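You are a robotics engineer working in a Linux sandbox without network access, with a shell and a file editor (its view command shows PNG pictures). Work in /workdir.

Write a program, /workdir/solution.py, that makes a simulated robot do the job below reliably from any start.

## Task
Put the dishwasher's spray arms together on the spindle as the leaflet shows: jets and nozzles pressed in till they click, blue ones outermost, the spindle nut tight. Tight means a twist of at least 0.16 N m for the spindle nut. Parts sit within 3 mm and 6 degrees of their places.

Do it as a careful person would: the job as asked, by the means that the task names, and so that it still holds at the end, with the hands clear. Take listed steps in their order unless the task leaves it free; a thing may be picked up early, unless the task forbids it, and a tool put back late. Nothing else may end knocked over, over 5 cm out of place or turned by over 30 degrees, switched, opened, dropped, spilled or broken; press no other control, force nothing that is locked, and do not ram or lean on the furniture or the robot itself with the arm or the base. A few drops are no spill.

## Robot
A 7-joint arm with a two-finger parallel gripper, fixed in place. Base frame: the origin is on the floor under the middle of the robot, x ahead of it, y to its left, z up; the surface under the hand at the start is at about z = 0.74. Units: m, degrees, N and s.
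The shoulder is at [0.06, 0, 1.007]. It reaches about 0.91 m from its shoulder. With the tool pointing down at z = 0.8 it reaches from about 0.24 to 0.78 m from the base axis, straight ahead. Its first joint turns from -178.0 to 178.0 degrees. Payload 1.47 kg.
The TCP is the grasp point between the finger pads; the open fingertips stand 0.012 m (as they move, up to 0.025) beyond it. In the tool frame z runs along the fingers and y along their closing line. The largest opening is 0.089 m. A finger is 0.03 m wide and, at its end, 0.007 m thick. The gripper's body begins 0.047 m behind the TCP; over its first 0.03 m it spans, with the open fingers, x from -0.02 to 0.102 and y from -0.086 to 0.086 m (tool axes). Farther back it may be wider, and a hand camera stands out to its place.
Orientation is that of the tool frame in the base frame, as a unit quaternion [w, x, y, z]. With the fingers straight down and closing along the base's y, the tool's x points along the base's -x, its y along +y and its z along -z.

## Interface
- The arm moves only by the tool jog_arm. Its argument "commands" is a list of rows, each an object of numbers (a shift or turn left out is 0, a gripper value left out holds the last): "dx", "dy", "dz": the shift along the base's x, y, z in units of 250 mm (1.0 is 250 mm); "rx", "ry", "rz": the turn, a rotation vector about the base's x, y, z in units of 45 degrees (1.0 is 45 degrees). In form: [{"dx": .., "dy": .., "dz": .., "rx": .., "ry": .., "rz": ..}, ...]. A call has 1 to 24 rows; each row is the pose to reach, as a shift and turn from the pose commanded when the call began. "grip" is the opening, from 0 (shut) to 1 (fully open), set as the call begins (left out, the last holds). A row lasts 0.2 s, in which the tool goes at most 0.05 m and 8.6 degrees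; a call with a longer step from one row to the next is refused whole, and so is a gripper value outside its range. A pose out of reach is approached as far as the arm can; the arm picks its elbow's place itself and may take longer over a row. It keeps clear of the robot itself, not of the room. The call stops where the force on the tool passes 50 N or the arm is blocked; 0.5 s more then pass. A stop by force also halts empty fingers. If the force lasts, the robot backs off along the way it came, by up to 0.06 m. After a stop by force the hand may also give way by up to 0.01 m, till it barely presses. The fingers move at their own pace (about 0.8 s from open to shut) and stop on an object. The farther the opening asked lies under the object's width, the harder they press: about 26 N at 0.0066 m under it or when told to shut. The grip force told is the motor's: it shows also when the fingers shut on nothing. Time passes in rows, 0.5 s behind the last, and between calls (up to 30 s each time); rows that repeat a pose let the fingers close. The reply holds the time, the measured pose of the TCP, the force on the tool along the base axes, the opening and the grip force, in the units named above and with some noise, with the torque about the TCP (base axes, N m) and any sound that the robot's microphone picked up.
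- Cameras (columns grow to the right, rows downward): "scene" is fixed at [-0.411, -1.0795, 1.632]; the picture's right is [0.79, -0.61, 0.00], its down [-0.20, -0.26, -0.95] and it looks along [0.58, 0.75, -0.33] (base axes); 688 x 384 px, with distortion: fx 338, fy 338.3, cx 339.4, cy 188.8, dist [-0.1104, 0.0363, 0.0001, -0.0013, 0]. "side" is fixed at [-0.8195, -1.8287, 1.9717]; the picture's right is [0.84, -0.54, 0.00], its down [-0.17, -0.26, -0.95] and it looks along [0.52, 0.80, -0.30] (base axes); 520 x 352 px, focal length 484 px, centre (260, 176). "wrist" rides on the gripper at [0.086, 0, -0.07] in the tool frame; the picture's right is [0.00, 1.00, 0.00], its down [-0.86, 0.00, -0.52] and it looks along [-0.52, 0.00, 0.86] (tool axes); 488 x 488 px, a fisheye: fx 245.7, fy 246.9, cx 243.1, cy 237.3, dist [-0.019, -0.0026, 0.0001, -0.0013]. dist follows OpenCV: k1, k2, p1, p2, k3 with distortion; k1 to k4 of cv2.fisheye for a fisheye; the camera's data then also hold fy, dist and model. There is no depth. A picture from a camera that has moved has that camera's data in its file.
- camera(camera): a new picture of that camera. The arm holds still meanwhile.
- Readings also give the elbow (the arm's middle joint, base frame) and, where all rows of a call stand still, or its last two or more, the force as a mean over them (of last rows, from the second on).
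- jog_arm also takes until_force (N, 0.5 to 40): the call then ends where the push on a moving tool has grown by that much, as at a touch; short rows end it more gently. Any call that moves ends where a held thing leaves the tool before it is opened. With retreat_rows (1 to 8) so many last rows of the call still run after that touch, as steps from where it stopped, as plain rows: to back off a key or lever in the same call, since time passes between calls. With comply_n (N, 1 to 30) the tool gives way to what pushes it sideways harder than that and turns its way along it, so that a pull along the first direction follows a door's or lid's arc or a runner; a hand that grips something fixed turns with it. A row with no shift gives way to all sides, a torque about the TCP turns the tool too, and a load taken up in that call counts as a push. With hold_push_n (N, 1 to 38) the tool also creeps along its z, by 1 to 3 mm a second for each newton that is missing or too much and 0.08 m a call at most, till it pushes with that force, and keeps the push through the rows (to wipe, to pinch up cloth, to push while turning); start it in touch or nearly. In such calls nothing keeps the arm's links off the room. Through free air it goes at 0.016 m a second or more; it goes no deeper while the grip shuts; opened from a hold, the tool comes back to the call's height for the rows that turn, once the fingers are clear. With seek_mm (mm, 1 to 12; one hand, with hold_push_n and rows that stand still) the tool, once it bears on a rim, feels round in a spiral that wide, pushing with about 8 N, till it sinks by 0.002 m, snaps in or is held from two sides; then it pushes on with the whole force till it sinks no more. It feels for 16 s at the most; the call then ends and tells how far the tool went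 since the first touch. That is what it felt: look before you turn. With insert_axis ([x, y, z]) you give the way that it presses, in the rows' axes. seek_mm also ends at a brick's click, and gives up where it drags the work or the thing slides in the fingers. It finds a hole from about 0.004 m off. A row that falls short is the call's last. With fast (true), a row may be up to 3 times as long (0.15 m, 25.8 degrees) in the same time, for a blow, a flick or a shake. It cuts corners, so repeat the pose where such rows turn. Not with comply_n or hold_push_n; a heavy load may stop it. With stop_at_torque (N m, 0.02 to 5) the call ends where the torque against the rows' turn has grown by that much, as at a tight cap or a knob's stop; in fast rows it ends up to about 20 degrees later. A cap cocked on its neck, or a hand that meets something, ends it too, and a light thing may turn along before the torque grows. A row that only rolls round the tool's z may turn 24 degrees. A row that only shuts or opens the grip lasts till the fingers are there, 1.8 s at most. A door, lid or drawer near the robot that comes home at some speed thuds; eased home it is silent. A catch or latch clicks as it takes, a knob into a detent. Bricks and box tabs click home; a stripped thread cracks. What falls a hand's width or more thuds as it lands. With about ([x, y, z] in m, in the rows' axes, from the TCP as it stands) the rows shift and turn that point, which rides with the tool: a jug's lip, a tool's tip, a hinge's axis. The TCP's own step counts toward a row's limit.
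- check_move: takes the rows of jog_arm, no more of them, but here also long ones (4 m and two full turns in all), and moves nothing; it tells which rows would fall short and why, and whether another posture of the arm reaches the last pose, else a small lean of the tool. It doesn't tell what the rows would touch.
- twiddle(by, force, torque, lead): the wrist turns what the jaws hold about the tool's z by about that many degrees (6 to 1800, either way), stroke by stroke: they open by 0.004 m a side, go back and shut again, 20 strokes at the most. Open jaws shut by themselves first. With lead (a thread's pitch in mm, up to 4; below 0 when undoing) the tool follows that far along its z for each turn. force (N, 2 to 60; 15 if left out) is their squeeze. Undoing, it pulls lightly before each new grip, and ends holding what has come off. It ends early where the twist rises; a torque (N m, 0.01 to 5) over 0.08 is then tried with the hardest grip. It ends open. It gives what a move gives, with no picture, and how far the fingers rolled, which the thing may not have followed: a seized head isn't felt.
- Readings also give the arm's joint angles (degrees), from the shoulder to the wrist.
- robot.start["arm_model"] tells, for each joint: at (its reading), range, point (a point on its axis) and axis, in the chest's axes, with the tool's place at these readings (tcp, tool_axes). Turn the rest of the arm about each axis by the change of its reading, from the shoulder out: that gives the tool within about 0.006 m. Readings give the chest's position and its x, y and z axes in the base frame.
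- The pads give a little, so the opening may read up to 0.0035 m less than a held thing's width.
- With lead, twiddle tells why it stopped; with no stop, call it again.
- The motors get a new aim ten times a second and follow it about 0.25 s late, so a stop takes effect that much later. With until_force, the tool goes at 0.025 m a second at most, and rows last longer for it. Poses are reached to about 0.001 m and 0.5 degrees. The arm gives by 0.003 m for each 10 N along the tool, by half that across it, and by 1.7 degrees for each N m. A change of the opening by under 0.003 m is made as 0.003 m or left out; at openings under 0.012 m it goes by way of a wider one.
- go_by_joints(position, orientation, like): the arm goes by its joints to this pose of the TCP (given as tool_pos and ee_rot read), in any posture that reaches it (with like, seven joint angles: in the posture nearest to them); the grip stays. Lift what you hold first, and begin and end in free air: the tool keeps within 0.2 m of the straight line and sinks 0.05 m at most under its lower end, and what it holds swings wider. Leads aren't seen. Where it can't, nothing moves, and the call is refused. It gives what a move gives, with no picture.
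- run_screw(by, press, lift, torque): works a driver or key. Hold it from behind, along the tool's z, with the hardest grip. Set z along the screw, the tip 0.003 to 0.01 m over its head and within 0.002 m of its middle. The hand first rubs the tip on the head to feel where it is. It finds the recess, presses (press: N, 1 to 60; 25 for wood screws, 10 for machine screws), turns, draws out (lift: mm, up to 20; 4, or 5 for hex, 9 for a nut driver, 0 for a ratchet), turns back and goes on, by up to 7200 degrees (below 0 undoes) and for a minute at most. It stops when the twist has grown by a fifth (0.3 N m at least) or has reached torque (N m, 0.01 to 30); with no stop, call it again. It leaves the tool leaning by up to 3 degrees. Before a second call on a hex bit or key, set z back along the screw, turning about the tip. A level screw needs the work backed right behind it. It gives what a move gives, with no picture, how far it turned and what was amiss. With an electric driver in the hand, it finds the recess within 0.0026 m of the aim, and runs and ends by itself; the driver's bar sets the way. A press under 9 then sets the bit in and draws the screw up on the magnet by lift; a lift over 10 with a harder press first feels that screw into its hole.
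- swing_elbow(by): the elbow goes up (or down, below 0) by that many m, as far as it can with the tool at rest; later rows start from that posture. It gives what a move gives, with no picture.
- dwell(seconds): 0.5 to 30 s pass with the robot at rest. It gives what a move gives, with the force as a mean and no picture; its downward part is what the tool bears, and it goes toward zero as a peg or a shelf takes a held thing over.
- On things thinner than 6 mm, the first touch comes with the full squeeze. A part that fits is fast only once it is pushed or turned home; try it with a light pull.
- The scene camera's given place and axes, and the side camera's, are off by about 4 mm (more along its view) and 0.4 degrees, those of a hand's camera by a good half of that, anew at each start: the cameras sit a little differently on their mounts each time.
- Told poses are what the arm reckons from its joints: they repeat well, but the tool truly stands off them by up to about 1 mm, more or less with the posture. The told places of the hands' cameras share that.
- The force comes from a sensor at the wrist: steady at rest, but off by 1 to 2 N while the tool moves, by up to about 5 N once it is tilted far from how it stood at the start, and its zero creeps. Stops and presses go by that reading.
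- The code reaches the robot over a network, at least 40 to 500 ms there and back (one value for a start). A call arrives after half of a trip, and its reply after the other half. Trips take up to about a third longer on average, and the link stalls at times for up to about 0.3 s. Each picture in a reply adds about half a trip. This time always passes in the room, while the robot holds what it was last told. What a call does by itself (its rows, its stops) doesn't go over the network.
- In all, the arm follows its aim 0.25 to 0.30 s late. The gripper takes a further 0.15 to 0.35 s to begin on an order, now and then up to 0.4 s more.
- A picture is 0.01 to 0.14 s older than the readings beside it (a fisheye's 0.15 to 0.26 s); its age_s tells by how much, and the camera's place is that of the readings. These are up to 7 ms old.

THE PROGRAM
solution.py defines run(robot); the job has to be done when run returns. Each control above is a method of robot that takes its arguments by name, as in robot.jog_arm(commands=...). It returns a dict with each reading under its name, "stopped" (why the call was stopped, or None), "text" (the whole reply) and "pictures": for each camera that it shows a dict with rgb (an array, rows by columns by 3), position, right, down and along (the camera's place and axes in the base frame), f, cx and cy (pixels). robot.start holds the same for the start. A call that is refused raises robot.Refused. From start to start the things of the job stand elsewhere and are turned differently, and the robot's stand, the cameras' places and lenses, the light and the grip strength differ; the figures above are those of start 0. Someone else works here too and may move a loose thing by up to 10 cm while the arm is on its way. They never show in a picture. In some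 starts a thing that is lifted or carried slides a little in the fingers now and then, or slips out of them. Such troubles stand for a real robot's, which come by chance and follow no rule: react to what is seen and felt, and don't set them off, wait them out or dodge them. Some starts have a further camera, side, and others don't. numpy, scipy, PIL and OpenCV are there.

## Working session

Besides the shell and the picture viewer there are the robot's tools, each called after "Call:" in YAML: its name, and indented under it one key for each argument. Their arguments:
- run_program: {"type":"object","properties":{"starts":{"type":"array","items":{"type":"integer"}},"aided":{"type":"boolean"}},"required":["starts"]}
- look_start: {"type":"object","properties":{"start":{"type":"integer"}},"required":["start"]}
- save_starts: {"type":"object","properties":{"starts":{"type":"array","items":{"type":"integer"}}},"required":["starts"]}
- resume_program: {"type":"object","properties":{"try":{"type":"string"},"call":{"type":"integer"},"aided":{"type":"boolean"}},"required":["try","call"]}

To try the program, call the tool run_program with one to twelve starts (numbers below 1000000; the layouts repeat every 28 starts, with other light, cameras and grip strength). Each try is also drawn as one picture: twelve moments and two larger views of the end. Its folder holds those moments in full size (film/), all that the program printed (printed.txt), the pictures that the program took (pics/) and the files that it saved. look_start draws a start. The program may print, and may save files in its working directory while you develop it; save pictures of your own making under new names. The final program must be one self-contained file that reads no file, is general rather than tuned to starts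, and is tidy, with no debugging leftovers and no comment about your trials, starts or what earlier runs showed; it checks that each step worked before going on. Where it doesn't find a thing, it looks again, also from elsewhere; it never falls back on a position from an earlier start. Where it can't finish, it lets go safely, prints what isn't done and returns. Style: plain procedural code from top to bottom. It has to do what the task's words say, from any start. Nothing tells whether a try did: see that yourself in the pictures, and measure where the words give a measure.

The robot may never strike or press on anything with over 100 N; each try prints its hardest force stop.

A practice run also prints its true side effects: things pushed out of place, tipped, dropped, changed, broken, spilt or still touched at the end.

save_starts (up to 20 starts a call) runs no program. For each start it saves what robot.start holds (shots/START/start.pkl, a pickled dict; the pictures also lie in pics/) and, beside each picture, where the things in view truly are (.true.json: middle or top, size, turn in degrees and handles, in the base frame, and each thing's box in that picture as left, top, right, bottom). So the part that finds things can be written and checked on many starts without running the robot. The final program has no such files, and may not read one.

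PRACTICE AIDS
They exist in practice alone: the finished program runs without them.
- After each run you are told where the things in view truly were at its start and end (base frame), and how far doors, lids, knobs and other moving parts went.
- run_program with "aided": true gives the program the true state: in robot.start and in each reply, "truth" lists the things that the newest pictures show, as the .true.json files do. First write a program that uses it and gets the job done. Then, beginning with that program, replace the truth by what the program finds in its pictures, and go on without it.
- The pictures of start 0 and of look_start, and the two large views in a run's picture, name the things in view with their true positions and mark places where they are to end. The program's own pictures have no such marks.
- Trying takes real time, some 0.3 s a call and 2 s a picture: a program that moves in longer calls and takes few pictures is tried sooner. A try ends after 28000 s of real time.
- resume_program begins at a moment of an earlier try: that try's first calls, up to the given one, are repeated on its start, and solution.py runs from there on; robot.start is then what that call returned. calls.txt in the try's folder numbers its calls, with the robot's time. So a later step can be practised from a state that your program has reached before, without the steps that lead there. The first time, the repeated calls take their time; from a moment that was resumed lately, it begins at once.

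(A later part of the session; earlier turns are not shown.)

```bash
cd /workdir && wc -l src/*.py dev.py build.py && cat build.py dev.py && cat src/a_head.py src/b_arm.py src/c_world.py
```

```text
   68 src/a_head.py
   69 src/b_arm.py
   87 src/c_world.py
  112 src/d_fit.py
   44 src/e_shapes.py
  211 src/f_see.py
  107 src/g_move.py
  159 src/h_plan.py
  115 src/i_survey.py
  367 src/j_job.py
   45 dev.py
    4 build.py
 1388 total
import glob,sys
src=''.join(open(f).read() for f in sorted(glob.glob('/workdir/src/[a-z]_*.py'))).rstrip()+'\n'
if __name__=='__main__':
    open('/workdir/solution.py','w').write(src+''.join('\n'+open(f).read() for f in sys.argv[1:]))
import pickle, builtins, time
np.set_printoptions(precision=2,suppress=True,linewidth=200)
_log=open('log.txt','w'); _n=[0,0]
def note(*a):
    _log.write('    '+' '.join('%.2f'%x if isinstance(x,float) else str(x) for x in a)+'\n'); _log.flush()
def print(*a,**k):
    builtins.print(*a,**k); note('PRINT',*a)
_STD=('time_s','tool_pos','ee_rot','wrist_f','moment','width','grip_f','joint','elbow','chest','stopped','mean force')
_NAMES={'ring':'bearing ring','spacer':'spacer sleeve','nut':'spindle nut','grey jet':'grey wash jet','blue jet':'blue drive jet','nozzle':'brass rinse nozzle','wide arm':'wide wash arm','narrow arm':'narrow rinse arm'}
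class Spy:
    def __init__(s,robot): s.r=robot; s.Refused=robot.Refused; s.start=robot.start; s.truth=robot.start.get('truth',[])
    def __getattr__(s,name):
        def f(**kw):
            import sys
            fr=sys._getframe(1); who=[]; aim=fr.f_locals.get('aim')
            while fr and len(who)<3:
                if fr.f_code.co_name not in('command','<listcomp>','do_step'): who.append(fr.f_code.co_name)
                fr=fr.f_back
            try: r=getattr(s.r,name)(**kw)
            except s.Refused as e: note('REFUSED',name,e,kw.get('like'),joints()); raise
            _n[0]+=1
            if name=='camera':
                s.truth=r.get('truth',[]); W={k:v for k,v in WORLD.items() if k!='robot'}
                pickle.dump(dict(r,pose=WORLD['now'],world=W),open(f'p{_n[0]}.pkl','wb')); _log.write(f'{_n[0]} PIC {"<".join(who)} cpu {time.process_time():.0f}\n')
            else:
                extra=[l[:400] for l in r['text'].split('\n') if l and not l.startswith(_STD)]
                opt={k:v for k,v in kw.items() if k not in('commands','position','orientation','like','grip')}
                err='' if aim is None else np.round((r['tool_pos']-aim[0])/MM,1)
                _log.write(f"{_n[0]} {r['time_s']:.0f}s {'<'.join(who)} {opt or ''} {np.round(np.array(r['tool_pos'])/MM,1)} e{err} F{r['wrist_force']} w{r['width']*1e3:.1f} {(r['stopped'] or '').replace('the force on the tool changed by as much as was asked','touch')[:200]} {extra or ''}"+(f" q{np.round(r['joint angles'])}" if name=='go_by_joints' else '')+'\n')
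            _log.flush(); return r
        return f
def show(*names):
    for t in WORLD['robot'].truth:
        if any(n in t['name'] for n in names) and t['centre'][2]>0.77 and 'leaf' not in t['name']: note('T',t['name'],t['centre'],t['yaw'],t['tilt'],t['foot_top_z'])
def check_held():
    h=WORLD['held']; p,R=held_pose(); c=middle_of(dict(h,p=p,R=R))+(R[:,2]*ARMS[h['kind']]['top']/2*MM if h['kind'] in ARMS else 0)
    T=[t for t in WORLD['robot'].truth if t['name']==_NAMES[h['kind']]]
    if not T: return 'no truth'
    t=min(T,key=lambda t:norm(c-t['centre'])); return f"true-est (tool) {np.round((t['centre']-c)@pose()[1]/MM,1)} tilt true {t['tilt']} est {angle_between(R[:,2],Z):.1f}"
def overview():
    return '\n    '.join(f"{p['kind']} {np.round((middle_of(p)-WORLD['spindle'])/MM)} Rz {p['R'][2,2]:.2f} m {p.get('merit',0):.2f}" for p in loose_parts())
def fresh(robot):
    robot=Spy(robot)
    WORLD.update(robot=robot,now=robot.start,eye=CAMERA_AT,axes=CAMERA_AXES,fixed={'table':block((0.65,0,0.64),(0.42,1.5,0.1))},parts=[],held=None)
    WORLD['aim']=pose()
"""Assembles the dishwasher's spray arms on their spindle, guided by the wrist camera and the wrist's force."""
import itertools

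import cv2
import numpy as np
from scipy import ndimage
from scipy.spatial.transform import Rotation

MM = 0.001
TABLE = 0.74
EYE3 = np.eye(3)
X, Y, Z = EYE3


class Trouble(Exception):
    """A step that did not work out."""


# ---------------------------------------------------------------- geometry

def unit(v):
    return v / np.maximum(np.linalg.norm(v, axis=-1, keepdims=True), 1e-12)


def norm(v):
    return np.linalg.norm(v, axis=-1)


def rot(axis, degrees):
    """Rotation matrices about the x (0), y (1) or z (2) axis."""
    angle = np.radians(np.asarray(degrees, float))
    i, j = (axis + 1) % 3, (axis + 2) % 3
    R = np.zeros(angle.shape + (3, 3))
    R[..., axis, axis] = 1
    R[..., i, i] = R[..., j, j] = np.cos(angle)
    R[..., j, i], R[..., i, j] = np.sin(angle), -np.sin(angle)
    return R


def turned(vector):
    return Rotation.from_rotvec(vector, degrees=True).as_matrix()


def turn_of(R):
    return Rotation.from_matrix(R).as_rotvec(degrees=True)


def heading(v):
    return float(np.degrees(np.arctan2(v[1], v[0])))


def angle_between(a, b):
    return float(np.degrees(np.arccos(np.clip(unit(a) @ unit(b), -1, 1))))


def wrapped(degrees):
    return (degrees + 180) % 360 - 180


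def tool(yaw, pitch=0.0, roll=0.0):
    """The tool pointing down with its camera toward yaw; pitch leans the fingers that way too."""
    return rot(2, yaw) @ rot(0, roll) @ rot(1, 180 - pitch) @ rot(2, 180)


def lying(yaw, tilt=0.0):
    """A jet on its side with its stem toward yaw, raised by tilt."""
    return rot(2, yaw) @ rot(1, -90 - tilt)


# ---------------------------------------------------------------- the arm's joints

SHOULDER = np.array([0.06, 0, 1.007])
UPPER_ARM, FOREARM, HAND = np.array([[0.0525, 0, 0.293], [-0.0775, 0, 0.3425], [-0.076, 0, 0.2468]])
LOWEST, HIGHEST = np.array([[-175, -116, -175, -3, -175, -95, -175], [175, 118, 175, 181, 175, 178, 175]])


def forward(q):
    """The TCP, the tool's axes and balls' centres along the forearm, for joint angles q."""
    upper = rot(2, q[..., 0]) @ rot(1, q[..., 1]) @ rot(2, q[..., 2])
    fore = upper @ rot(1, q[..., 3])
    hand = fore @ rot(2, q[..., 4]) @ rot(1, q[..., 5])
    elbow = SHOULDER + upper @ UPPER_ARM
    wrist = elbow + fore @ FOREARM
    back, across = -0.07 * fore[..., 2], 0.05 * hand[..., 1]
    links = [wrist, wrist + across, wrist - across, wrist + back, wrist + 2 * back, wrist + 3 * back, (wrist + 3 * back + elbow) / 2, elbow]
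    return wrist + hand @ HAND, hand @ rot(2, q[..., 6] + 180), np.stack(links, -2)


def postures(p, R):
    """All joint angles that reach a pose, with the last joint taken in small steps."""
    q7 = np.arange(-171.0, 172, 3)
    hand = R @ rot(2, -q7 - 180)
    span = p - hand @ HAND - SHOULDER
    a, b = norm(UPPER_ARM), norm(FOREARM)
    cosine = (norm(span) ** 2 - a * a - b * b) / (2 * a * b)
    q4 = np.degrees(np.arccos(np.clip(cosine, -1, 1)) + np.arctan2(UPPER_ARM[0], UPPER_ARM[2]) - np.arctan2(FOREARM[0], FOREARM[2]))
    bend = rot(1, q4)
    chord, n = unit(UPPER_ARM + bend @ FOREARM), unit(span)
    own = np.stack([chord, np.cross(Y, chord), np.broadcast_to(Y, chord.shape)], -1)
    fore = np.einsum('nij,ni->nj', own, bend[:, :, 2])
    along = np.sum(hand[:, :, 1] * n, 1)
    u = unit(hand[:, :, 1] - along[:, None] * n)
    k = -fore[:, 0] * along / (fore[:, 1] * np.sqrt(np.maximum(1 - along ** 2, 1e-12)) + 1e-15)
    found = []
    for side in (1, -1):
        m = k[:, None] * u + side * np.sqrt(np.maximum(1 - k * k, 0))[:, None] * np.cross(n, u)
        upper = np.stack([n, m, np.cross(n, m)], -1) @ own.transpose(0, 2, 1)
        rest = (upper @ bend).transpose(0, 2, 1) @ hand
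        for s in (1, -1):
            q = np.degrees([np.arctan2(s * upper[:, 1, 2], s * upper[:, 0, 2]), s * np.arccos(np.clip(upper[:, 2, 2], -1, 1)),
                            np.arctan2(s * upper[:, 2, 1], -s * upper[:, 2, 0]), np.radians(q4),
                            np.arctan2(-rest[:, 0, 1], rest[:, 1, 1]), np.arctan2(-rest[:, 2, 0], rest[:, 2, 2]), np.radians(q7)])
            found.append(q.T[(np.abs(cosine) < 1) & (np.abs(k) < 1)])
    q = np.concatenate(found)
    return q[np.all((q > LOWEST) & (q < HIGHEST), 1)]


def arm_gap(q, among):
    return clearance(forward(q)[2], np.array([50, 45, 45, 55, 55, 55, 60, 70]) * MM, among)


def best_posture(p, R, among, near=None, pull=1 / 150):
    """The posture for a pose that keeps best clear of joint limits, straight joints and the room, and its strain."""
    q = postures(p, R)
    if not len(q):
        return None, np.inf
    room = np.minimum(q - LOWEST, HIGHEST - q)
    room[:, 3] = np.minimum(q[:, 3] + 2, room[:, 3] + 15)
    strain = (np.sum((np.maximum(45 - room, 0) / 20) ** 2, 1) + (np.maximum(30 - np.abs(q[:, 5]), 0) / 12) ** 2
              + (np.maximum(50 - q[:, 3], 0) / 8) ** 2 + (q[:, 2] / 70) ** 2 + (q[:, 0] / 120) ** 2 + 1.5 * (q[:, 5] < 0))
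    detour = np.zeros(len(q)) if near is None else norm(q - near) * pull
    few = np.argsort(strain + detour)[:30]
    q, strain, detour = q[few], strain[few], detour[few]
    strain = strain + (np.maximum(0.035 - arm_gap(q, among), 0) / 0.007) ** 2
    best = (strain + detour).argmin()
    return q[best], float(strain[best])


# ---------------------------------------------------------------- what stands where

WORLD = {}
WIDEST = 0.0888


def tip_of(width):
    """How far the fingertips stand beyond the TCP at this opening."""
    return np.sqrt(0.055 ** 2 - (width / 2 - 0.009) ** 2) - 0.030


def corners(low, high):
    return np.array([[x, y, z] for x in (low[0], high[0]) for y in (low[1], high[1]) for z in (low[2], high[2])])


def block(centre, half, R=EYE3):
    return np.array(centre, float), R, np.array(half, float), 0.0


def drum(p, R, radius, bottom, top):
    return p + R[:, 2] * (top + bottom) / 2, R, np.array([0, 0, (top - bottom) / 2]), radius


def hull_of(solid, margin=0.0):
    centre, R, half, radius = solid
    half = half + margin
    if radius:
        return centre + np.vstack([circle(s * half[2] * Z, radius + margin, 16)[:, :3] for s in (1, -1)]) @ R.T
    return centre + corners(-half, half) @ R.T


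def solids_of(part):
    kind, p, R = part['kind'], part['p'], part['R']
    if kind in ARMS:
        arm = ARMS[kind]
        body = block(p + R[:, 2] * arm['deck'] * MM / 2, np.array([arm['reach'], arm['side'] + 0.5, arm['deck'] / 2]) * MM, R)
        heads = [drum(p + R @ hole, R, 0.009, 0, 0.014) for hole in part.get('filled', ())]
        return [body, drum(p, R, arm['hub'] * MM, 0, arm['top'] * MM)] + heads
    profile = PROFILES[kind]
    return [drum(p, R, max(r0, r1) * MM, h0 * MM, h1 * MM) for (r0, h0), (r1, h1) in zip(profile, profile[1:]) if h1 > h0]


def solids(without=(), parts=None):
    """Everything that the hand has to keep clear of."""
    parts = WORLD['parts'] if parts is None else parts
    return list(WORLD['fixed'].values()) + [s for part in parts if not any(part is w for w in without) for s in solids_of(part)]


def clearance(points, radii, among):
    """The least gap between sets of balls and the given solids, as far as it is under some centimetres."""
    least = np.full(points.shape[:-2], 0.05)
    low, high = points.reshape(-1, 3).min(0), points.reshape(-1, 3).max(0)
    for centre, R, half, radius in among:
        if np.any(np.maximum(low - centre, centre - high) - np.abs(R) @ half > radius + np.max(radii) + 0.05):
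            continue
        d = np.abs((points - centre) @ R) - half
        flat = np.hypot(np.maximum(d[..., 0], 0), np.maximum(d[..., 1], 0)) + np.minimum(np.maximum(d[..., 0], d[..., 1]), 0) - radius
        gap = np.hypot(np.maximum(flat, 0), np.maximum(d[..., 2], 0)) + np.minimum(np.maximum(flat, d[..., 2]), 0)
        least = np.minimum(least, (gap - radii).min(-1))
    return least


def hand_balls(width):
    """Balls that fill the hand, as x, y, z and radius in the tool's frame; the bulky parts with some room to spare."""
    tip, half, balls = tip_of(width) / MM, width / 2 / MM, []
    for s in (1, -1):
        balls += [(x, s * (half + 3.5), tip - z, 3.5) for x in np.linspace(-12.5, 12.5, 6) for z in (3.5, 8, 13, 19, 26, 33)]
        balls += [(x, s * (half + y), tip - z, r) for x in (-8, 0, 8) for y, z, r in ((6, 24, 7), (7, 34, 8), (11, 46, 11), (25, 61, 13))]
        balls += [(0, s * (half + 27), tip - 75, 18)]
    balls += [(x, y, -55, 10) for x in (-12, 12, 22) for y in (-12, 0, 12)]
    balls += [(0, y, -66, 25) for y in (-40, -20, 0, 20, 40)] + [(0, y, -93, 36) for y in (-25, 0, 25)]
    balls += [(0, 0, -125, 47), (0, 0, -160, 52), (0, 0, -200, 52), (0, 0, -245, 56), (90, 0, -78, 30), (60, 0, -105, 24)]
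    return np.array(balls) * MM


def part_balls(part):
    balls = []
    for centre, R, half, radius in solids_of(part):
        size = radius or half[1]
        balls += [np.r_[centre + x * R[:, 0], size] for x in np.linspace(-1, 1, int(half[0] / 0.008) + 1) * max(half[0] - size, 0)]
    return np.array(balls)


def hand_gap(p, R, balls, among):
    return clearance(p[..., None, :] + balls[:, :3] @ np.swapaxes(R, -1, -2), balls[:, 3], among)
```

```bash
cd /workdir && cat src/g_move.py src/h_plan.py src/i_survey.py
```

```text
# ---------------------------------------------------------------- moving

def command(name, aim=None, **arguments):
    """Gives the robot one order and keeps its readings, and the pose that the next rows will count from."""
    robot = WORLD['robot']
    try:
        WORLD['now'] = reply = getattr(robot, name)(**arguments)
    except robot.Refused as refusal:
        raise Trouble(f'the robot refused {name}: {refusal}') from None
    WORLD['aim'] = aim if aim and not reply['stopped'] else pose()
    return reply


def pose():
    w, x, y, z = WORLD['now']['ee_rot']
    return np.array(WORLD['now']['tool_pos']), Rotation.from_quat([x, y, z, w]).as_matrix()


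def joints():
    return np.array(WORLD['now']['joint angles'])


def look():
    return make_view(WORLD['robot'].camera(camera='wrist')['pictures']['wrist'], pose()[0], WORLD['now']['width'])


def row(shift=np.zeros(3), turn=np.zeros(3)):
    return dict(zip(('dx', 'dy', 'dz', 'rx', 'ry', 'rz'), map(float, np.r_[shift / 0.25, turn / 45])))


def grip(width):
    return command('jog_arm', WORLD['aim'], commands=[row()], grip=float(np.clip(width / WIDEST, 0, 1)))['width']


def line(p, R=None, step=0.04, **options):
    """Goes straight to a pose. With until_force a touch may end it early; then the answer is True."""
    R = WORLD['aim'][1] if R is None else R
    while True:
        start, facing = WORLD['aim']
        shift, turn = p - start, turn_of(R @ facing.T)
        needed = int(max(1, np.ceil(norm(shift) / step), np.ceil(norm(turn) / 8)))
        count = min(needed, 23)
        rows = [row(shift * i / needed, turn * i / needed) for i in [*range(1, count + 1), count]]
        aim = start + shift * count / needed, turned(turn * count / needed) @ facing
        stopped = command('jog_arm', aim, commands=rows, **options)['stopped']
        if stopped and 'until_force' in options and 'force' in stopped:
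            return True
        if stopped or norm(pose()[0] - aim[0]) > 0.005 + 0.0015 * options.get('until_force', 0):
            WORLD['aim'] = pose()
            raise Trouble(stopped or 'the arm fell short of its aim')
        if count == needed:
            return False


def by_joints(q):
    """Turns all joints evenly to a posture, in legs over which the tool stays near the straight line."""
    path = forward(np.linspace(joints(), q, 21))[0]
    if norm(path - np.linspace(path[0], path[-1], 21)).max() > 0.12 or path[:, 2].min() < path[[0, -1], 2].min() - 0.03:
        by_joints((joints() + q) / 2)
        return by_joints(q)
    p, R, _ = forward(q)
    x, y, z, w = map(float, Rotation.from_matrix(R).as_quat())
    reply = command('go_by_joints', (p, R), position=p.tolist(), orientation=[w, x, y, z], like=q.tolist())
    if reply['stopped'] or norm(pose()[0] - p) > 0.01:
        WORLD['aim'] = pose()
        raise Trouble(reply['stopped'] or 'the arm fell short of its aim')


def travel(p, R, q=None):
    """Goes to a pose in free air, rising as far as it takes to keep the arm, the hand and its load clear of everything."""
    among, (start, turn), held = solids(), pose(), WORLD['held']
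    hand = hand_balls(WORLD['now']['width'])
    balls = np.vstack([hand, part_balls(held)]) if held else hand
    q = best_posture(p, R, among, joints())[0] if q is None else q
    if q is None:
        raise Trouble('a pose is out of reach')

    def way_out(at, facing, near, height):
        if height <= at[2]:
            return near
        for inward in (0, 0.4, 1, 2):
            end = at + (height - at[2]) * (Z - inward * unit(at * [1, 1, 0]))
            posture = best_posture(end, facing, among, near, 1 / 10)[0]
            gaps = hand_gap(np.linspace(at, end, 15), facing, hand, among)
            if posture is not None and norm(posture - near) < 75 and posture[3] > min(near[3], 40) and gaps.min() > min(gaps[0], 0.004) - MM:
                return posture
        return None

    def sweep_gap(a, b):
        path = np.linspace(a, b, int(np.abs(b - a).max() / 2) + 3)
        return min(hand_gap(*forward(path)[:2], balls, among).min(), arm_gap(path, among).min())

    middle = np.array([heading(start + p), -15, 0, 110, 0, 60, 0])
    for via in ([], [middle]):
        for first, last in ((0, 0), (0.9, 0), (0.9, 0.9), (0.94, 0), (0.94, 0.94), (1.0, 0.94), (1.0, 1.0), (1.06, 1.06)):
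            stops = [way_out(start, turn, joints(), first), *via, way_out(p, R, q, last)]
            if stops[0] is not None and stops[-1] is not None and all(sweep_gap(a, b) > 0.015 for a, b in zip(stops, stops[1:])):
                if first > start[2]:
                    line(forward(stops[0])[0], turn)
                for stop in stops[1:]:
                    by_joints(stop)
                if last > p[2]:
                    line(p, R)
                return
    raise Trouble('there is no clear way')

# ---------------------------------------------------------------- choosing grasps

HOVER = 0.06
STRAIN = 9.0


def is_upright(part):
    return part['R'][2, 2] > 0.7


def is_lying(part):
    return abs(part['R'][2, 2]) < 0.7


def hull_of_part(part):
    return np.vstack([hull_of(solid) for solid in solids_of(part)])


def floor_under(part):
    """The height of the top that a part rests on."""
    lowest = part['p'][2] if is_upright(part) else hull_of_part(part)[:, 2].min()
    return lowest if lowest > TABLE + 0.005 else TABLE


def holds(part, skew):
    """Where the pads can meet a part: that point, the width there and the tool's heading."""
    kind, p, R = part['kind'], part['p'], part['R']
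    if kind in ARMS:
        return [(p + R @ [x * MM, 0, ARMS[kind]['deck'] * 0.7 * MM], girth(kind), heading(R[:, 0]) + turn)
                for x in (0, 12, -12, 26, -26) for turn in (0, 180)]
    bottom, top = PROFILES[kind][0][1] * MM, PROFILES[kind][-1][1] * MM
    if not is_lying(part):
        return [(p + R[:, 2] * top * (0.7 if is_upright(part) else 0.35), girth(kind), yaw) for yaw in range(0, 360, 15)]
    yaw, middle = heading(R[:, 2]), middle_of(part)
    if skew:
        spans = [(turn, (hull_of_part(part) - middle) @ rot(2, turn)[:, 1]) for turn in range(0, 360, 15)]
        return [(middle + rot(2, turn)[:, 1] * (span.max() + span.min()) / 2, round(np.ptp(span), 3), turn) for turn, span in spans]
    return ([(p + R[:, 2] * (0.0066 if kind in PLUGS else top / 2), girth(kind), yaw + turn) for turn in (0, 180)]
            + [(middle, top - bottom, yaw + turn) for turn in (90, 270)])


def fingertips(width):
    return corners((-0.0155, -width / 2 - 0.007, tip_of(width)), (0.0155, width / 2 + 0.007, tip_of(width)))


def grasps(part, among, skew):
    """Grasps that keep the fingers off everything else, each with its cost; the arm's reach is not yet weighed."""
    found, floor = [], floor_under(part)
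    rolls = (0, 6, -6, 12, -12) if (part['kind'] in ARMS or is_lying(part)) and not skew else (0,)
    for spot, width, yaw in holds(part, skew):
        for pitch, roll, inset in itertools.product((-10, -5, 0, 12, 25, 38, 50), rolls, (5, 10, 15, 25)):
            R = tool(yaw, pitch, roll)
            p = spot - R @ [(inset - 15) * MM, 0, tip_of(width)]
            lowest = (p + fingertips(width + 0.004) @ R.T)[:, 2].min()
            depth = (lowest - floor - 0.001) / -R[2, 2]
            if depth > 0.0025:
                cost = (roll / 6) ** 2 + max(0.0055 - depth, 0) / 0.001 + (pitch / 60) ** 2 + abs(inset - 15) / 20
                if part['kind'] in ARMS:
                    cost += (norm((spot - part['p'])[:2]) / 0.02) ** 2
                found.append(dict(p=p + R[:, 2] * min(depth, 0.022), R=R, width=width, cost=cost, skew=skew))
    others, kept = [s for s in among if s is not WORLD['fixed']['table']], []
    for width in {g['width'] for g in found}:
        group = [g for g in found if g['width'] == width]
        p, R = np.array([g['p'] for g in group]), np.array([g['R'] for g in group])
        off_table = hand_gap(p, R, hand_balls(width)[-14:], [WORLD['fixed']['table']]) > 0.004
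        for play in (0.014, 0.007):
            gap = np.min([hand_gap(p + z * Z, R, hand_balls(width + play), others) for z in (0, 0.01, 0.025, 0.04, HOVER)], 0)
            kept += [dict(g, open=width + play, cost=g['cost'] + (play < 0.01) + (max(0.006 - room, 0) / 0.003) ** 2)
                     for g, room, fine in zip(group, gap, off_table) if fine and room > (0.003 if play > 0.01 else 0.0008)]
    return sorted(kept, key=lambda g: g['cost'])


def strain_at(p, R, among, rise, near=None):
    """The posture for hovering over a pose, and the strain of coming down from there."""
    q, high = best_posture(p + rise * Z, R, among, near)
    if high > STRAIN:
        return None, np.inf
    low, strain = best_posture(p, R, among, q, 1 / 10)
    return (q, max(high, strain)) if strain <= STRAIN and norm(low - q) < 60 else (None, np.inf)


def swing(a, b):
    """The least turn that takes direction a to b."""
    return turned(unit(np.cross(a, b)) * angle_between(a, b))


def gripped(part, p, R):
    """A part's pose in the frame of a tool that shuts on it at p, R: the pads centre it and turn it square."""
    held = dict(part, p=(part['p'] - p) @ R, R=R.T @ part['R'], down=-Z @ R)
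    middle, side, axis = middle_of(held), held['R'][:, 1], held['R'][:, 2]
    if part['kind'] in ARMS:
        turn = swing(side, Y * np.sign(side[1]))
    else:
        turn = swing(axis, axis * [1, 0, 1] if abs(axis[1]) < 0.8 else Y * np.sign(axis[1]))
    return dict(held, p=middle * [1, 0, 1] + turn @ (held['p'] - middle), R=turn @ held['R'])


def hand_for(held, p, R):
    """The tool's pose that brings a held part to p, R."""
    turn = R @ held['R'].T
    return p - turn @ held['p'], turn


def can_seat(held):
    """Whether a grasp leaves the part's seating face free and lets the camera look down on it."""
    axis, tips = held['R'][:, 2], fingertips(girth(held['kind']))
    if held['kind'] == 'nut':
        return axis[2] < -0.998 and abs(held['p'][0]) < 0.002
    level = abs(axis[1]) < 0.25 and axis[0] > -0.1 and axis[2] < 0.1
    return level and ((tips * [1, 0, 1] - held['p']) @ axis).min() > 0.0004


def deliveries(held, seat, among):
    """The turns about a seat's axis in which the hand can bring a held part down on it, each with its strain and posture."""
    balls, found = hand_balls(girth(held['kind']) + 0.008), []
    balls[:, 3] -= 0.002 * (balls[:, 3] < 0.004)
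    outward = heading(seat['R'].T @ seat['p']) - heading(held['R'].T @ (X + Z))
    for spin in (0, 180) if held['kind'] in ARMS else outward + np.arange(-90, 91, 15):
        R = seat['R'] @ rot(2, spin)
        p, turn = hand_for(held, seat['p'], R)
        if hand_gap(p + np.linspace(0, seat['rise'], 8)[:, None] * Z, turn, balls, among).min() > 0.0005:
            q, strain = strain_at(p, turn, among, seat['rise'])
            if q is not None:
                found.append((strain, R, q))
    return found


def plan(part, among, weigh=lambda held: 0, skew=False):
    """The cheapest grasp, with the cost of what follows it given by weigh; None if there is none."""
    best, tried, body = None, 0, part_balls(part)
    if hand_gap(np.arange(0.03, 0.15, 0.01)[:, None] * Z, EYE3, body, among).min() < -0.003:
        return None
    for grasp in grasps(part, among, skew):
        if tried > 60 or (best and grasp['cost'] > best['total'] - 2):
            break
        after = weigh(gripped(part, grasp['p'], grasp['R']))
        if np.isfinite(after) and not (best and grasp['cost'] + after > best['total']):
            q, strain = strain_at(grasp['p'], grasp['R'], among, HOVER, joints())
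            tried += bool(best)
            if q is not None and not (best and grasp['cost'] + after + strain >= best['total']):
                best = dict(grasp, q=q, total=grasp['cost'] + after + strain)
    return best


def plan_direct(part, seat, among):
    """A grasp in which the part can go straight to its seat."""
    strains = {}

    def weigh(held):
        if not can_seat(held):
            return np.inf
        key = tuple(np.round(np.r_[held['p'] * 300, held['R'][:, 2] * 20]))
        if key not in strains:
            strains[key] = min((way[0] for way in deliveries(held, seat, among)), default=np.inf)
        return strains[key]

    return plan(part, among, weigh)



# ---------------------------------------------------------------- looking around

def camera_over(x, y, z, pitch, yaw=0.0):
    R = tool(yaw, pitch)
    return np.array([x, y, z]) - R @ CAMERA_AT, R


def close_views(views, p):
    return [view for view in views if worth(view, p) > 0.1]


def locate(kind, views, low, high, yaws, avoid, model=None):
    """Finds a big thing by its outline and measures it."""
    score, p, R = search(kind, views, low, high, yaws, avoid)
    if score < 0.45 or not close_views(views, p):
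        raise Trouble(f'the {model or kind} is not to be seen')
    freedoms = shifts(3 * MM, X, Y) + shifts(0.3 * MM, Z) + turns(2, Z) * (len(yaws) > 1)
    p, R, support = fit(model or kind, p, R, close_views(views, p), freedoms)
    return dict(kind=model or kind, p=p, R=R, support=support)


def map_fixtures(views):
    fixed = WORLD['fixed']
    rack = locate('rack', views, (0.45, -0.4), (0.85, 0.6), range(-8, 9, 2), ())
    fixed['rack'] = block(rack['p'] + 0.008 * Z, (0.125, 0.045, 0.008), rack['R'])
    spindle = locate('foot', views, (0.45, rack['p'][1] - 0.5), (0.85, rack['p'][1]), [0], [fixed['rack']], 'spindle')
    fixed.update({f'spindle {i}': solid for i, solid in enumerate(solids_of(spindle))})
    WORLD['spindle'] = p = np.r_[spindle['p'][:2], TABLE]
    WORLD['area'] = np.array([0.28, p[1] - 0.47]), np.array([0.98, p[1] + 0.47])


def map_arms(views, kinds):
    for kind in kinds:
        avoid = [solid for name, solid in WORLD['fixed'].items() if name != 'table']
        avoid += [solid for part in WORLD['parts'] if part['kind'] in ARMS for solid in solids_of(part)]
        WORLD['parts'].append(locate(kind, views, *WORLD['area'], np.arange(0, 180, 1.5), avoid))


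def map_surroundings(views):
    """Enters the leaflet, which leans back behind the spindle, and the work places to either side."""
    x, y, _ = WORLD['spindle']
    avoid = [solid for solid in solids() if solid is not WORLD['fixed']['table']]
    _, p, R = search('leaflet', views, (x + 0.1, y - 0.3), (1.0, y + 0.2), range(-10, 11), avoid)
    lean = rot(1, 30)
    WORLD['fixed']['leaflet'] = block(p + R @ lean @ [0.045, 0, 0.15], (0.05, 0.22, 0.16), R @ lean)
    for side, name in ((1, 'left'), (-1, 'right')):
        WORLD['fixed'][f'things {name}'] = block((x + 0.05, y + side * 0.77, TABLE), (0.19, 0.3, 0.05))
        WORLD['fixed'][f'leaflet {name}'] = block((x + 0.14, y + side * 0.79, TABLE) + lean @ [0.05, 0, 0.15], (0.05, 0.3, 0.16), lean)


def scan():
    """Pictures of the whole work place, from two rows of places above it."""
    x, y, _ = WORLD['spindle']
    grip(WIDEST)
    views = []
    for ahead, pitch, order in ((0.03, 15, 1), (-0.17, 18, -1)):
        for aside in (-0.3, -0.08, 0.14, 0.34)[::order]:
            p, R = camera_over(x + ahead, np.clip(y + aside, -0.42, 0.42), 1.03, pitch)
            (line if views else travel)(p, R)
            views.append(look())
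    return views


def first_look():
    """Calibrates the camera from high above the table, and finds the spindle and the rack."""
    WORLD['fixed']['unseen'] = block((0.75, 0, TABLE), (0.5, 1.5, 0.15))
    grip(WIDEST)
    pictures = []
    for y in (0.15, -0.15):
        p, R = camera_over(0.6, y, 1.12, 15)
        (line if pictures else travel)(p, R)
        pictures.append((WORLD['robot'].camera(camera='wrist')['pictures']['wrist'], pose()[0], WORLD['now']['width']))
    calibrate([make_view(*picture) for picture in pictures], WORLD['now']['width'])
    map_fixtures([make_view(*picture) for picture in pictures])
    del WORLD['fixed']['unseen']


def survey():
    """Finds all the parts that are not yet in place."""
    views = scan()
    WORLD['parts'] = mounted = [part for part in WORLD['parts'] if part.get('mounted')]
    if not mounted:
        map_fixtures(views)
    map_arms(views, [kind for kind in ARMS if not mounted_part(kind)])
    if 'leaflet' not in WORLD['fixed']:
        map_surroundings(views)
    WORLD['parts'] += [part for part in small_parts(views, *WORLD['area']) if part['merit'] > 1]


def mounted_part(kind):
    return next((part for part in WORLD['parts'] if part['kind'] == kind and part.get('mounted')), None)


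def forget(part):
    WORLD['parts'] = [other for other in WORLD['parts'] if other is not part]


def refresh(view, centre, reach):
    """Brings the small loose parts around a place up to date with a new picture."""
    fresh = [part for part in small_parts([view], centre - reach - 0.02, centre + reach + 0.02) if part['merit'] > 1.1]
    for part in list(WORLD['parts']):
        if part['kind'] in ARMS or part.get('mounted'):
            continue
        spot = middle_of(part)
        same = next((new for new in fresh if new['kind'] == part['kind'] and norm(middle_of(new) - spot) < 0.012), None)
        flat, counts = top_view(view, TINT_OF[part['kind']], level_grid(spot - 0.012, spot + 0.012, MM, spot[2]))
        if same:
            fresh = [new for new in fresh if new is not same]
            if same['merit'] > part['merit'] - 0.15 or norm(spot - centre) < 0.012:
                part.update(same)
        elif norm((spot - centre)[:2]) < reach and counts.mean() > 0.6 and (flat * counts).mean() < 0.15:
            forget(part)
    WORLD['parts'] += [new for new in fresh if new['merit'] > 1.35 and clearance(middle_of(new)[None], 0, solids()) > 0]
```

```bash
cd /workdir && cat src/j_job.py
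```

```text
# ---------------------------------------------------------------- taking and laying down

STACK = {'ring': 35, 'wide arm': 45, 'spacer': 69, 'narrow arm': 93, 'nut': 124}
HEADINGS = {'wide arm': 90, 'narrow arm': 60}


def loose_parts(kind=None):
    return [part for part in WORLD['parts'] if not part.get('mounted') and kind in (None, part['kind'])]


def level_frame(part):
    """A frame on the part's middle that only turns about the vertical, as far as the part's shape shows that turn."""
    axis = part['R'][:, 0] if part['kind'] in ARMS else part['R'][:, 2] if is_lying(part) else X
    return np.r_[middle_of(part)[:2], 0], rot(2, heading(axis))


def follow(grasp, before, part):
    """The grasp, shifted and turned as the part has been found to be."""
    (a, A), (b, B) = level_frame(before), level_frame(part)
    return dict(grasp, p=b + B @ A.T @ (grasp['p'] - a), R=B @ A.T @ grasp['R'])


def look_again(part, view):
    """Brings a part and the small ones around it up to date; one that has gone calls for a new survey."""
    if part['kind'] in ARMS:
        freedoms = resting_freedoms(part['kind'], part['R'])
        part['p'], part['R'], support = fit(part['kind'], part['p'], part['R'], [view], freedoms, (6, 4, 3, 2, 1.5))
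        note('arm again', support)
        if support < 0.5:
            forget(part)
    refresh(view, middle_of(part), 0.06)
    if not any(part is other for other in WORLD['parts']):
        raise Trouble(f"the {part['kind']} is no longer where it was")


def take(part, grasp):
    """Picks a part up. If it does not lie as was thought, that is noted and the answer is False."""
    note('TAKE', part['kind'], middle_of(part) / MM, 'axis', part['R'][:, 2], 'tool', grasp['R'][:, 2], 'total', grasp['total'], grasp['skew'])
    if abs(WORLD['now']['width'] - grasp['open']) > 0.002:
        grip(grasp['open'])
    travel(grasp['p'] + HOVER * Z, grasp['R'], grasp['q'])
    before, above = dict(part), look()
    look_again(part, above)
    if norm(middle_of(part) - middle_of(before)) > 0.005 or angle_between(part['R'][:, 2], before['R'][:, 2]) > 15:
        note('changed', middle_of(part) / MM, part['R'][:, 2])
        return False
    grasp, others = follow(grasp, before, part), [s for s in solids([part]) if s is not WORLD['fixed']['table']]
    if hand_gap(grasp['p'] + np.linspace(0, HOVER, 7)[:, None] * Z, grasp['R'], hand_balls(grasp['open']), others).min() < -0.0003:
        note('no room')
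        return False
    line(grasp['p'] + 0.035 * Z, grasp['R'])
    touched = line(grasp['p'], grasp['R'], step=0.005, until_force=5)
    before, beside = dict(part), look()
    beside['clear'] = beside['open']
    freedoms = resting_freedoms(part['kind'], part['R']) + shifts(MM, Z)
    support = fit(part['kind'], part['p'], part['R'], [beside], freedoms)[2]
    p, R, _ = fit(part['kind'], part['p'], part['R'], [above, beside], freedoms)
    note('beside', support, (p - part['p']) / MM, angle_between(part['R'][:, 2], R[:, 2]))
    if support > 0.45 and norm((p - part['p'])[:2]) < 0.003 and pose()[0][2] < grasp['p'][2] + 0.002:
        part.update(p=p, R=R)
        grasp = follow(grasp, before, part)
        if not touched and norm(grasp['p'] - WORLD['aim'][0]) > 0.7 * MM:
            line(grasp['p'], grasp['R'])
        if (0.012 if grasp['skew'] else grasp['width'] - 0.004) < grip(0) < grasp['width'] + 0.003:
            forget(part)
            WORLD['held'] = dict(gripped(part, *pose()), width=WORLD['now']['width'])
            line(WORLD['aim'][0] + 0.03 * Z)
            return True
        grip(grasp['open'])
    line(pose()[0] + HOVER * Z)
    look_again(part, look())
    return False


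def held_pose():
    p, R = pose()
    return p + R @ WORLD['held']['p'], R @ WORLD['held']['R']


def let_go(play=0.008):
    WORLD['held'] = None
    grip(WORLD['now']['width'] + play)


def seat_on_spindle(kind):
    return dict(p=WORLD['spindle'] + STACK[kind] * MM * Z, R=rot(2, HEADINGS.get(kind, 0)), rise=(142 - STACK[kind]) * MM)


def seat_in_arm(arm, hole):
    return dict(p=arm['p'] + arm['R'] @ hole, R=arm['R'], rise=0.025)


def holes_of(kind):
    return [np.array([side * x, 0, ARMS[kind]['deck']]) * MM for x in ARMS[kind]['holes'] for side in (1, -1)]


def arms_to_come(kind):
    """The solids of the arms, with their jets, that go on the spindle before a part of this kind has its turn."""
    earlier = list(COUNTS)[:list(COUNTS).index(kind)]
    return [solid for arm in ARMS if arm in earlier and not mounted_part(arm)
            for solid in solids_of(dict(seat_on_spindle(arm), kind=arm, filled=holes_of(arm)))]


def ways_to_lay(held):
    """Poses of the tool that lay a held part on free table in front of the spindle, the nearest first."""
    kind, axis, down = held['kind'], held['R'][:, 2], held['down']
    if kind in PLUGS and abs(axis @ down) > 0.5:
        down = unit(Z - axis * axis[2] + 1e-3 * X)
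    elif kind not in PLUGS and abs(axis[2]) > 0.5:
        down = axis * np.sign(axis[2])
    if down[2] < 0.6:
        down = 0.6 * Z + 0.8 * unit(down * [1, 1, 0])
    (x, y, _), (here, facing) = WORLD['spindle'], pose()
    spots = level_grid((0.38, y - 0.36), (x - 0.06, y + 0.37), 0.02, TABLE).reshape(-1, 3)
    others, body, ways = [s for s in solids() if s is not WORLD['fixed']['table']], part_balls(held), []
    for yaw in range(0, 360, 30):
        R = tool(yaw) @ swing(down, Z)
        lowest = (np.vstack([hull_of_part(held), fingertips(held['width'])]) @ R.T)[:, 2].min()
        places = spots - R @ middle_of(held) * [1, 1, 0] - lowest * Z
        room = hand_gap(places, R, body, others)
        cost = (norm(places - here) / 0.2 + norm(turn_of(R @ facing.T)) / 120 + (0.05 - room) / 0.015
                + np.maximum(np.abs(norm(spots[:, :2]) - 0.52) - 0.08, 0) / 0.04 + np.maximum(spots[:, 0] - x + 0.14, 0) / 0.04)
        ways += [(c, p, R) for c, p, gap in zip(cost, places, room) if gap > 0.012]
    return sorted(ways, key=lambda way: way[0])


def lay_down():
    """Lays the held part where the hand can get at it later on."""
    held, among = WORLD['held'], solids()
    later, balls = among + arms_to_come(held['kind']), np.vstack([hand_balls(held['width'] + 0.014), part_balls(held)])
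    above = [solid for solid in later if solid is not WORLD['fixed']['table']]
    for _, p, R in ways_to_lay(held)[:400]:
        if hand_gap(p + np.linspace(0, 0.1, 6)[:, None] * Z, R, balls, above).min() < 0.008:
            continue
        q, strain = strain_at(p, R, among, 0.035, joints())
        laid = dict(held, p=p + R @ held['p'], R=R @ held['R'])
        if strain < 4 and plan(laid, later):
            break
    else:
        raise Trouble(f"there is no free place for the {held['kind']}")
    travel(p + 0.035 * Z, R, q)
    view = look()
    refresh(view, middle_of(laid), 0.05)
    if hand_gap(p, R, balls, [s for part in loose_parts() for s in solids_of(part)]) < 0.002:
        raise Trouble('something has been put in the way')
    line(p - 0.001 * Z, R, step=0.004, until_force=5)
    p, R = held_pose()
    let_go(0.012)
    WORLD['parts'].append(dict(kind=held['kind'], p=p, R=R, merit=0))
    line(pose()[0] + 0.04 * Z)


def move_aside(part):
    """Lays a part elsewhere; if the hand cannot get at it, what is in the way is moved first."""
    among = solids([part])
    grasp = plan(part, among) or (is_lying(part) and plan(part, among, skew=True))
    if not grasp:
        raise Trouble(f"the hand cannot get at the {part['kind']}")
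    if take(part, grasp):
        lay_down()


def clear_the_way():
    """Lays aside the parts that the arms would put out of reach once they are on the spindle."""
    for _ in range(20):
        for part in loose_parts():
            if part['kind'] != 'wide arm' and not part.get('handy'):
                grasp = plan(part, solids([part]) + arms_to_come(part['kind']))
                part['handy'] = bool(grasp) and (grasp['total'] < 3 or grasp['total'] < plan(part, solids([part]))['total'] + 1.5)
                if not part['handy']:
                    move_aside(part)
                    break
        else:
            return


def fetch(kind, seat):
    """Takes a part of this kind in a grasp that suits its seat; one that lies badly is first laid elsewhere."""
    for _ in range(6):
        parts = sorted(loose_parts(kind), key=lambda part: abs(norm(part['p'][:2]) - 0.52))
        if not parts:
            raise Trouble(f'no {kind} is to be seen')
        for part in parts:
            grasp = plan_direct(part, seat, solids([part]))
            if grasp:
                break
        if not grasp:
            move_aside(parts[0])
        elif take(part, grasp):
            return
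    raise Trouble(f'no {kind} could be taken')


# ---------------------------------------------------------------- putting parts in place

def measure_held(view):
    """Measures how the held part sits in the fingers, in case it has slid or turned."""
    held, tries = WORLD['held'], []
    seen = dict(view, eye=WORLD['eye'], axes=WORLD['axes'], clear=view['open'])
    ray = unit(middle_of(held) - WORLD['eye'])
    across = np.cross(ray, Y)
    for slide in (0, 3, -3, 6, -6):
        loose = 3 if slide else 1
        freedoms = shifts(loose * MM, across) + shifts(0.2 * MM, ray) + shifts(0.4 * MM, Y) + turns(loose, Y) + turns(1, X, Z)
        p, R, support = fit(held['kind'], held['p'] + slide * MM * across, held['R'], [seen], freedoms)
        tries.append((support - 0.1 * (loose > 1), p, R))
    support, p, R = max(tries, key=lambda t: t[0])
    note('held', held['kind'], np.array([t[0] for t in tries]), (p - held['p']) / MM, turn_of(R @ held['R'].T), 'at', p / MM, R[:, 2] * 100)
    held['p'], held['R'] = p, R
    note(check_held())


def measure_arm(arm, view):
    """Measures how a mounted arm has turned and tilted on the spindle."""
    seat = seat_on_spindle(arm['kind'])['p']
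    level = rot(2, heading(arm['R'][:, 0]))
    freedoms = shifts(0.7 * MM, X, Y) + shifts(0.3 * MM, Z) + turns(3, Z) + turns(1, level[:, 1]) + turns(0.5, level[:, 0])
    tries = [fit(arm['kind'], seat, rot(2, turn) @ level, [view], freedoms, (5, 3, 2, 1.5, 1.5)) for turn in (0, 2, -2, 4, -4)]
    arm['p'], arm['R'], support = max(tries, key=lambda t: t[2])
    note('arm', support, (arm['p'] - seat) / MM, heading(arm['R'][:, 0]), arm['R'][2, :2] * 57.3)
    if support < 0.4:
        raise Trouble(f"the {arm['kind']} does not stand as it was left")


def carry(seat):
    """Brings the held part over its seat, and takes a picture there."""
    held = WORLD['held']
    ways = deliveries(held, seat, solids())
    if not ways:
        raise Trouble(f"the {held['kind']} cannot be brought to its place in this grasp")
    _, R, q = min(ways, key=lambda way: way[0] + norm(way[2] - joints()) / 150)
    travel(*hand_for(held, seat['p'] + seat['rise'] * Z, R), q)
    view = look()
    measure_held(view)
    return view


def aimed(p, axis=Z):
    """The tool's pose that puts the held part at p with its axis along the given one, by the least turn."""
    R = WORLD['aim'][1] @ WORLD['held']['R']
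    return hand_for(WORLD['held'], p, swing(R[:, 2], axis) @ R)


def height_over(p):
    return held_pose()[0][2] - p[2]


def thread_on(kind):
    """Lowers a ring, an arm or a sleeve down the spindle to its seat."""
    seat = seat_on_spindle(kind)
    fetch(kind, seat)
    carry(seat)
    line(*aimed(seat['p'] + (seat['rise'] - 0.008) * Z))
    for _ in range(3):
        line(np.r_[WORLD['aim'][0][:2], pose()[0][2] - height_over(seat['p']) - 0.003], step=0.005, until_force=7)
        note('seated', (held_pose()[0] - seat['p']) / MM)
        if height_over(seat['p']) < 0.003:
            turn = wrapped(2 * (heading(held_pose()[1][:, 0]) - heading(seat['R'][:, 0]))) / 2
            WORLD['parts'].append(dict(kind=kind, p=seat['p'], R=rot(2, turn) @ seat['R'], mounted=True, filled=[]))
            let_go(0.012)
            line(pose()[0] + 0.03 * Z)
            return
        command('jog_arm', commands=[row()] * 2, hold_push_n=6, seek_mm=4, insert_axis=[0, 0, -1])
    raise Trouble(f'the {kind} sticks on the spindle')


def heard(sound):
    return any(text.startswith('heard') and sound in text for text in WORLD['now']['text'].split('\n'))


def press_in(kind, arm, hole):
    """Sets a jet or a nozzle into its hole and presses till it clicks."""
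    fetch(kind, seat_in_arm(arm, hole))
    measure_arm(arm, carry(seat_in_arm(arm, hole)))
    held, sag = WORLD['held'], 0.055 * abs(hole[0])
    for _ in range(3):
        seat = seat_in_arm(arm, hole)['p']
        axis = unit(Z + 0.03 * unit((seat - arm['p']) * [1, 1, 0]))
        line(*aimed(seat + 0.014 * Z, axis))
        line(*aimed(seat - sag * Z, axis), step=0.003, until_force=5)
        high = height_over(seat - sag * Z)
        note('high', high / MM)
        if high < 0.005:
            break
        ray = unit(held['p'] - WORLD['eye'])
        held['p'] = held['p'] + ray * np.clip((0.01 - high) / (pose()[1] @ ray)[2], -0.004, 0.004)
        line(pose()[0] + (sag + 0.015) * Z)
        view = look()
        measure_held(view)
        measure_arm(arm, view)
    else:
        raise Trouble(f'the {kind} does not find its hole')
    for force in (20, 27, 34):
        line(WORLD['aim'][0] - 0.04 * Z, step=0.002, until_force=force)
        if heard('snap'):
            break
    else:
        raise Trouble(f'the {kind} does not click')
    arm['filled'].append(hole)
    arm.update(p=seat_on_spindle(arm['kind'])['p'], R=seat_on_spindle(arm['kind'])['R'])
    line(*aimed(seat_in_arm(arm, hole)['p']), step=0.005)
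    let_go()
    line(WORLD['aim'][0] + 0.03 * Z)


def screw_on():
    """Sets the nut on the spindle's thread and turns it till it is tight."""
    seat = seat_on_spindle('nut')
    fetch('nut', seat)
    carry(seat)
    line(*aimed(seat['p'] + 0.008 * Z))
    line(*aimed(seat['p'] - 0.005 * Z), step=0.002, until_force=4)
    note('nut', (held_pose()[0] - seat['p']) / MM)
    WORLD['held'] = None
    for _ in range(4):
        command('twiddle', by=1800, lead=1.25, torque=0.25)
        note(WORLD['now']['text'][-400:]); look(); show('nut','arm')


# ---------------------------------------------------------------- the job

def steps():
    """The leaflet's steps, each as the part's kind and, for a jet or a nozzle, its arm and hole."""
    wide, narrow = holes_of('wide arm'), holes_of('narrow arm')
    return ([('ring', None, None), ('wide arm', None, None)]
            + [('grey jet', 'wide arm', hole) for hole in wide[:4]] + [('blue jet', 'wide arm', hole) for hole in wide[4:]]
            + [('spacer', None, None), ('narrow arm', None, None)]
            + [('nozzle', 'narrow arm', hole) for hole in narrow] + [('nut', None, None)])


def do_step(kind, arm, hole):
    if kind == 'wide arm':
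        clear_the_way()
    if kind == 'nut':
        screw_on()
    elif arm:
        press_in(kind, mounted_part(arm), hole)
    else:
        thread_on(kind)


def recover():
    """Frees the hand after a step has gone wrong."""
    if WORLD['held'] and WORLD['now']['width'] < WORLD['held']['width'] - 0.004:
        WORLD['held'] = None
    line(pose()[0] + 0.03 * Z)
    if WORLD['held']:
        lay_down()
    survey()


def run(robot):
    fresh(robot)
    first_look()
    survey()
    note(overview())
    for step in steps():
        for attempt in range(3):
            try:
                note('STEP', step)
                do_step(*step)
                break
            except Trouble as trouble:
                print(f'{step[0]}: {trouble}')
                recover()
        else:
            return
```

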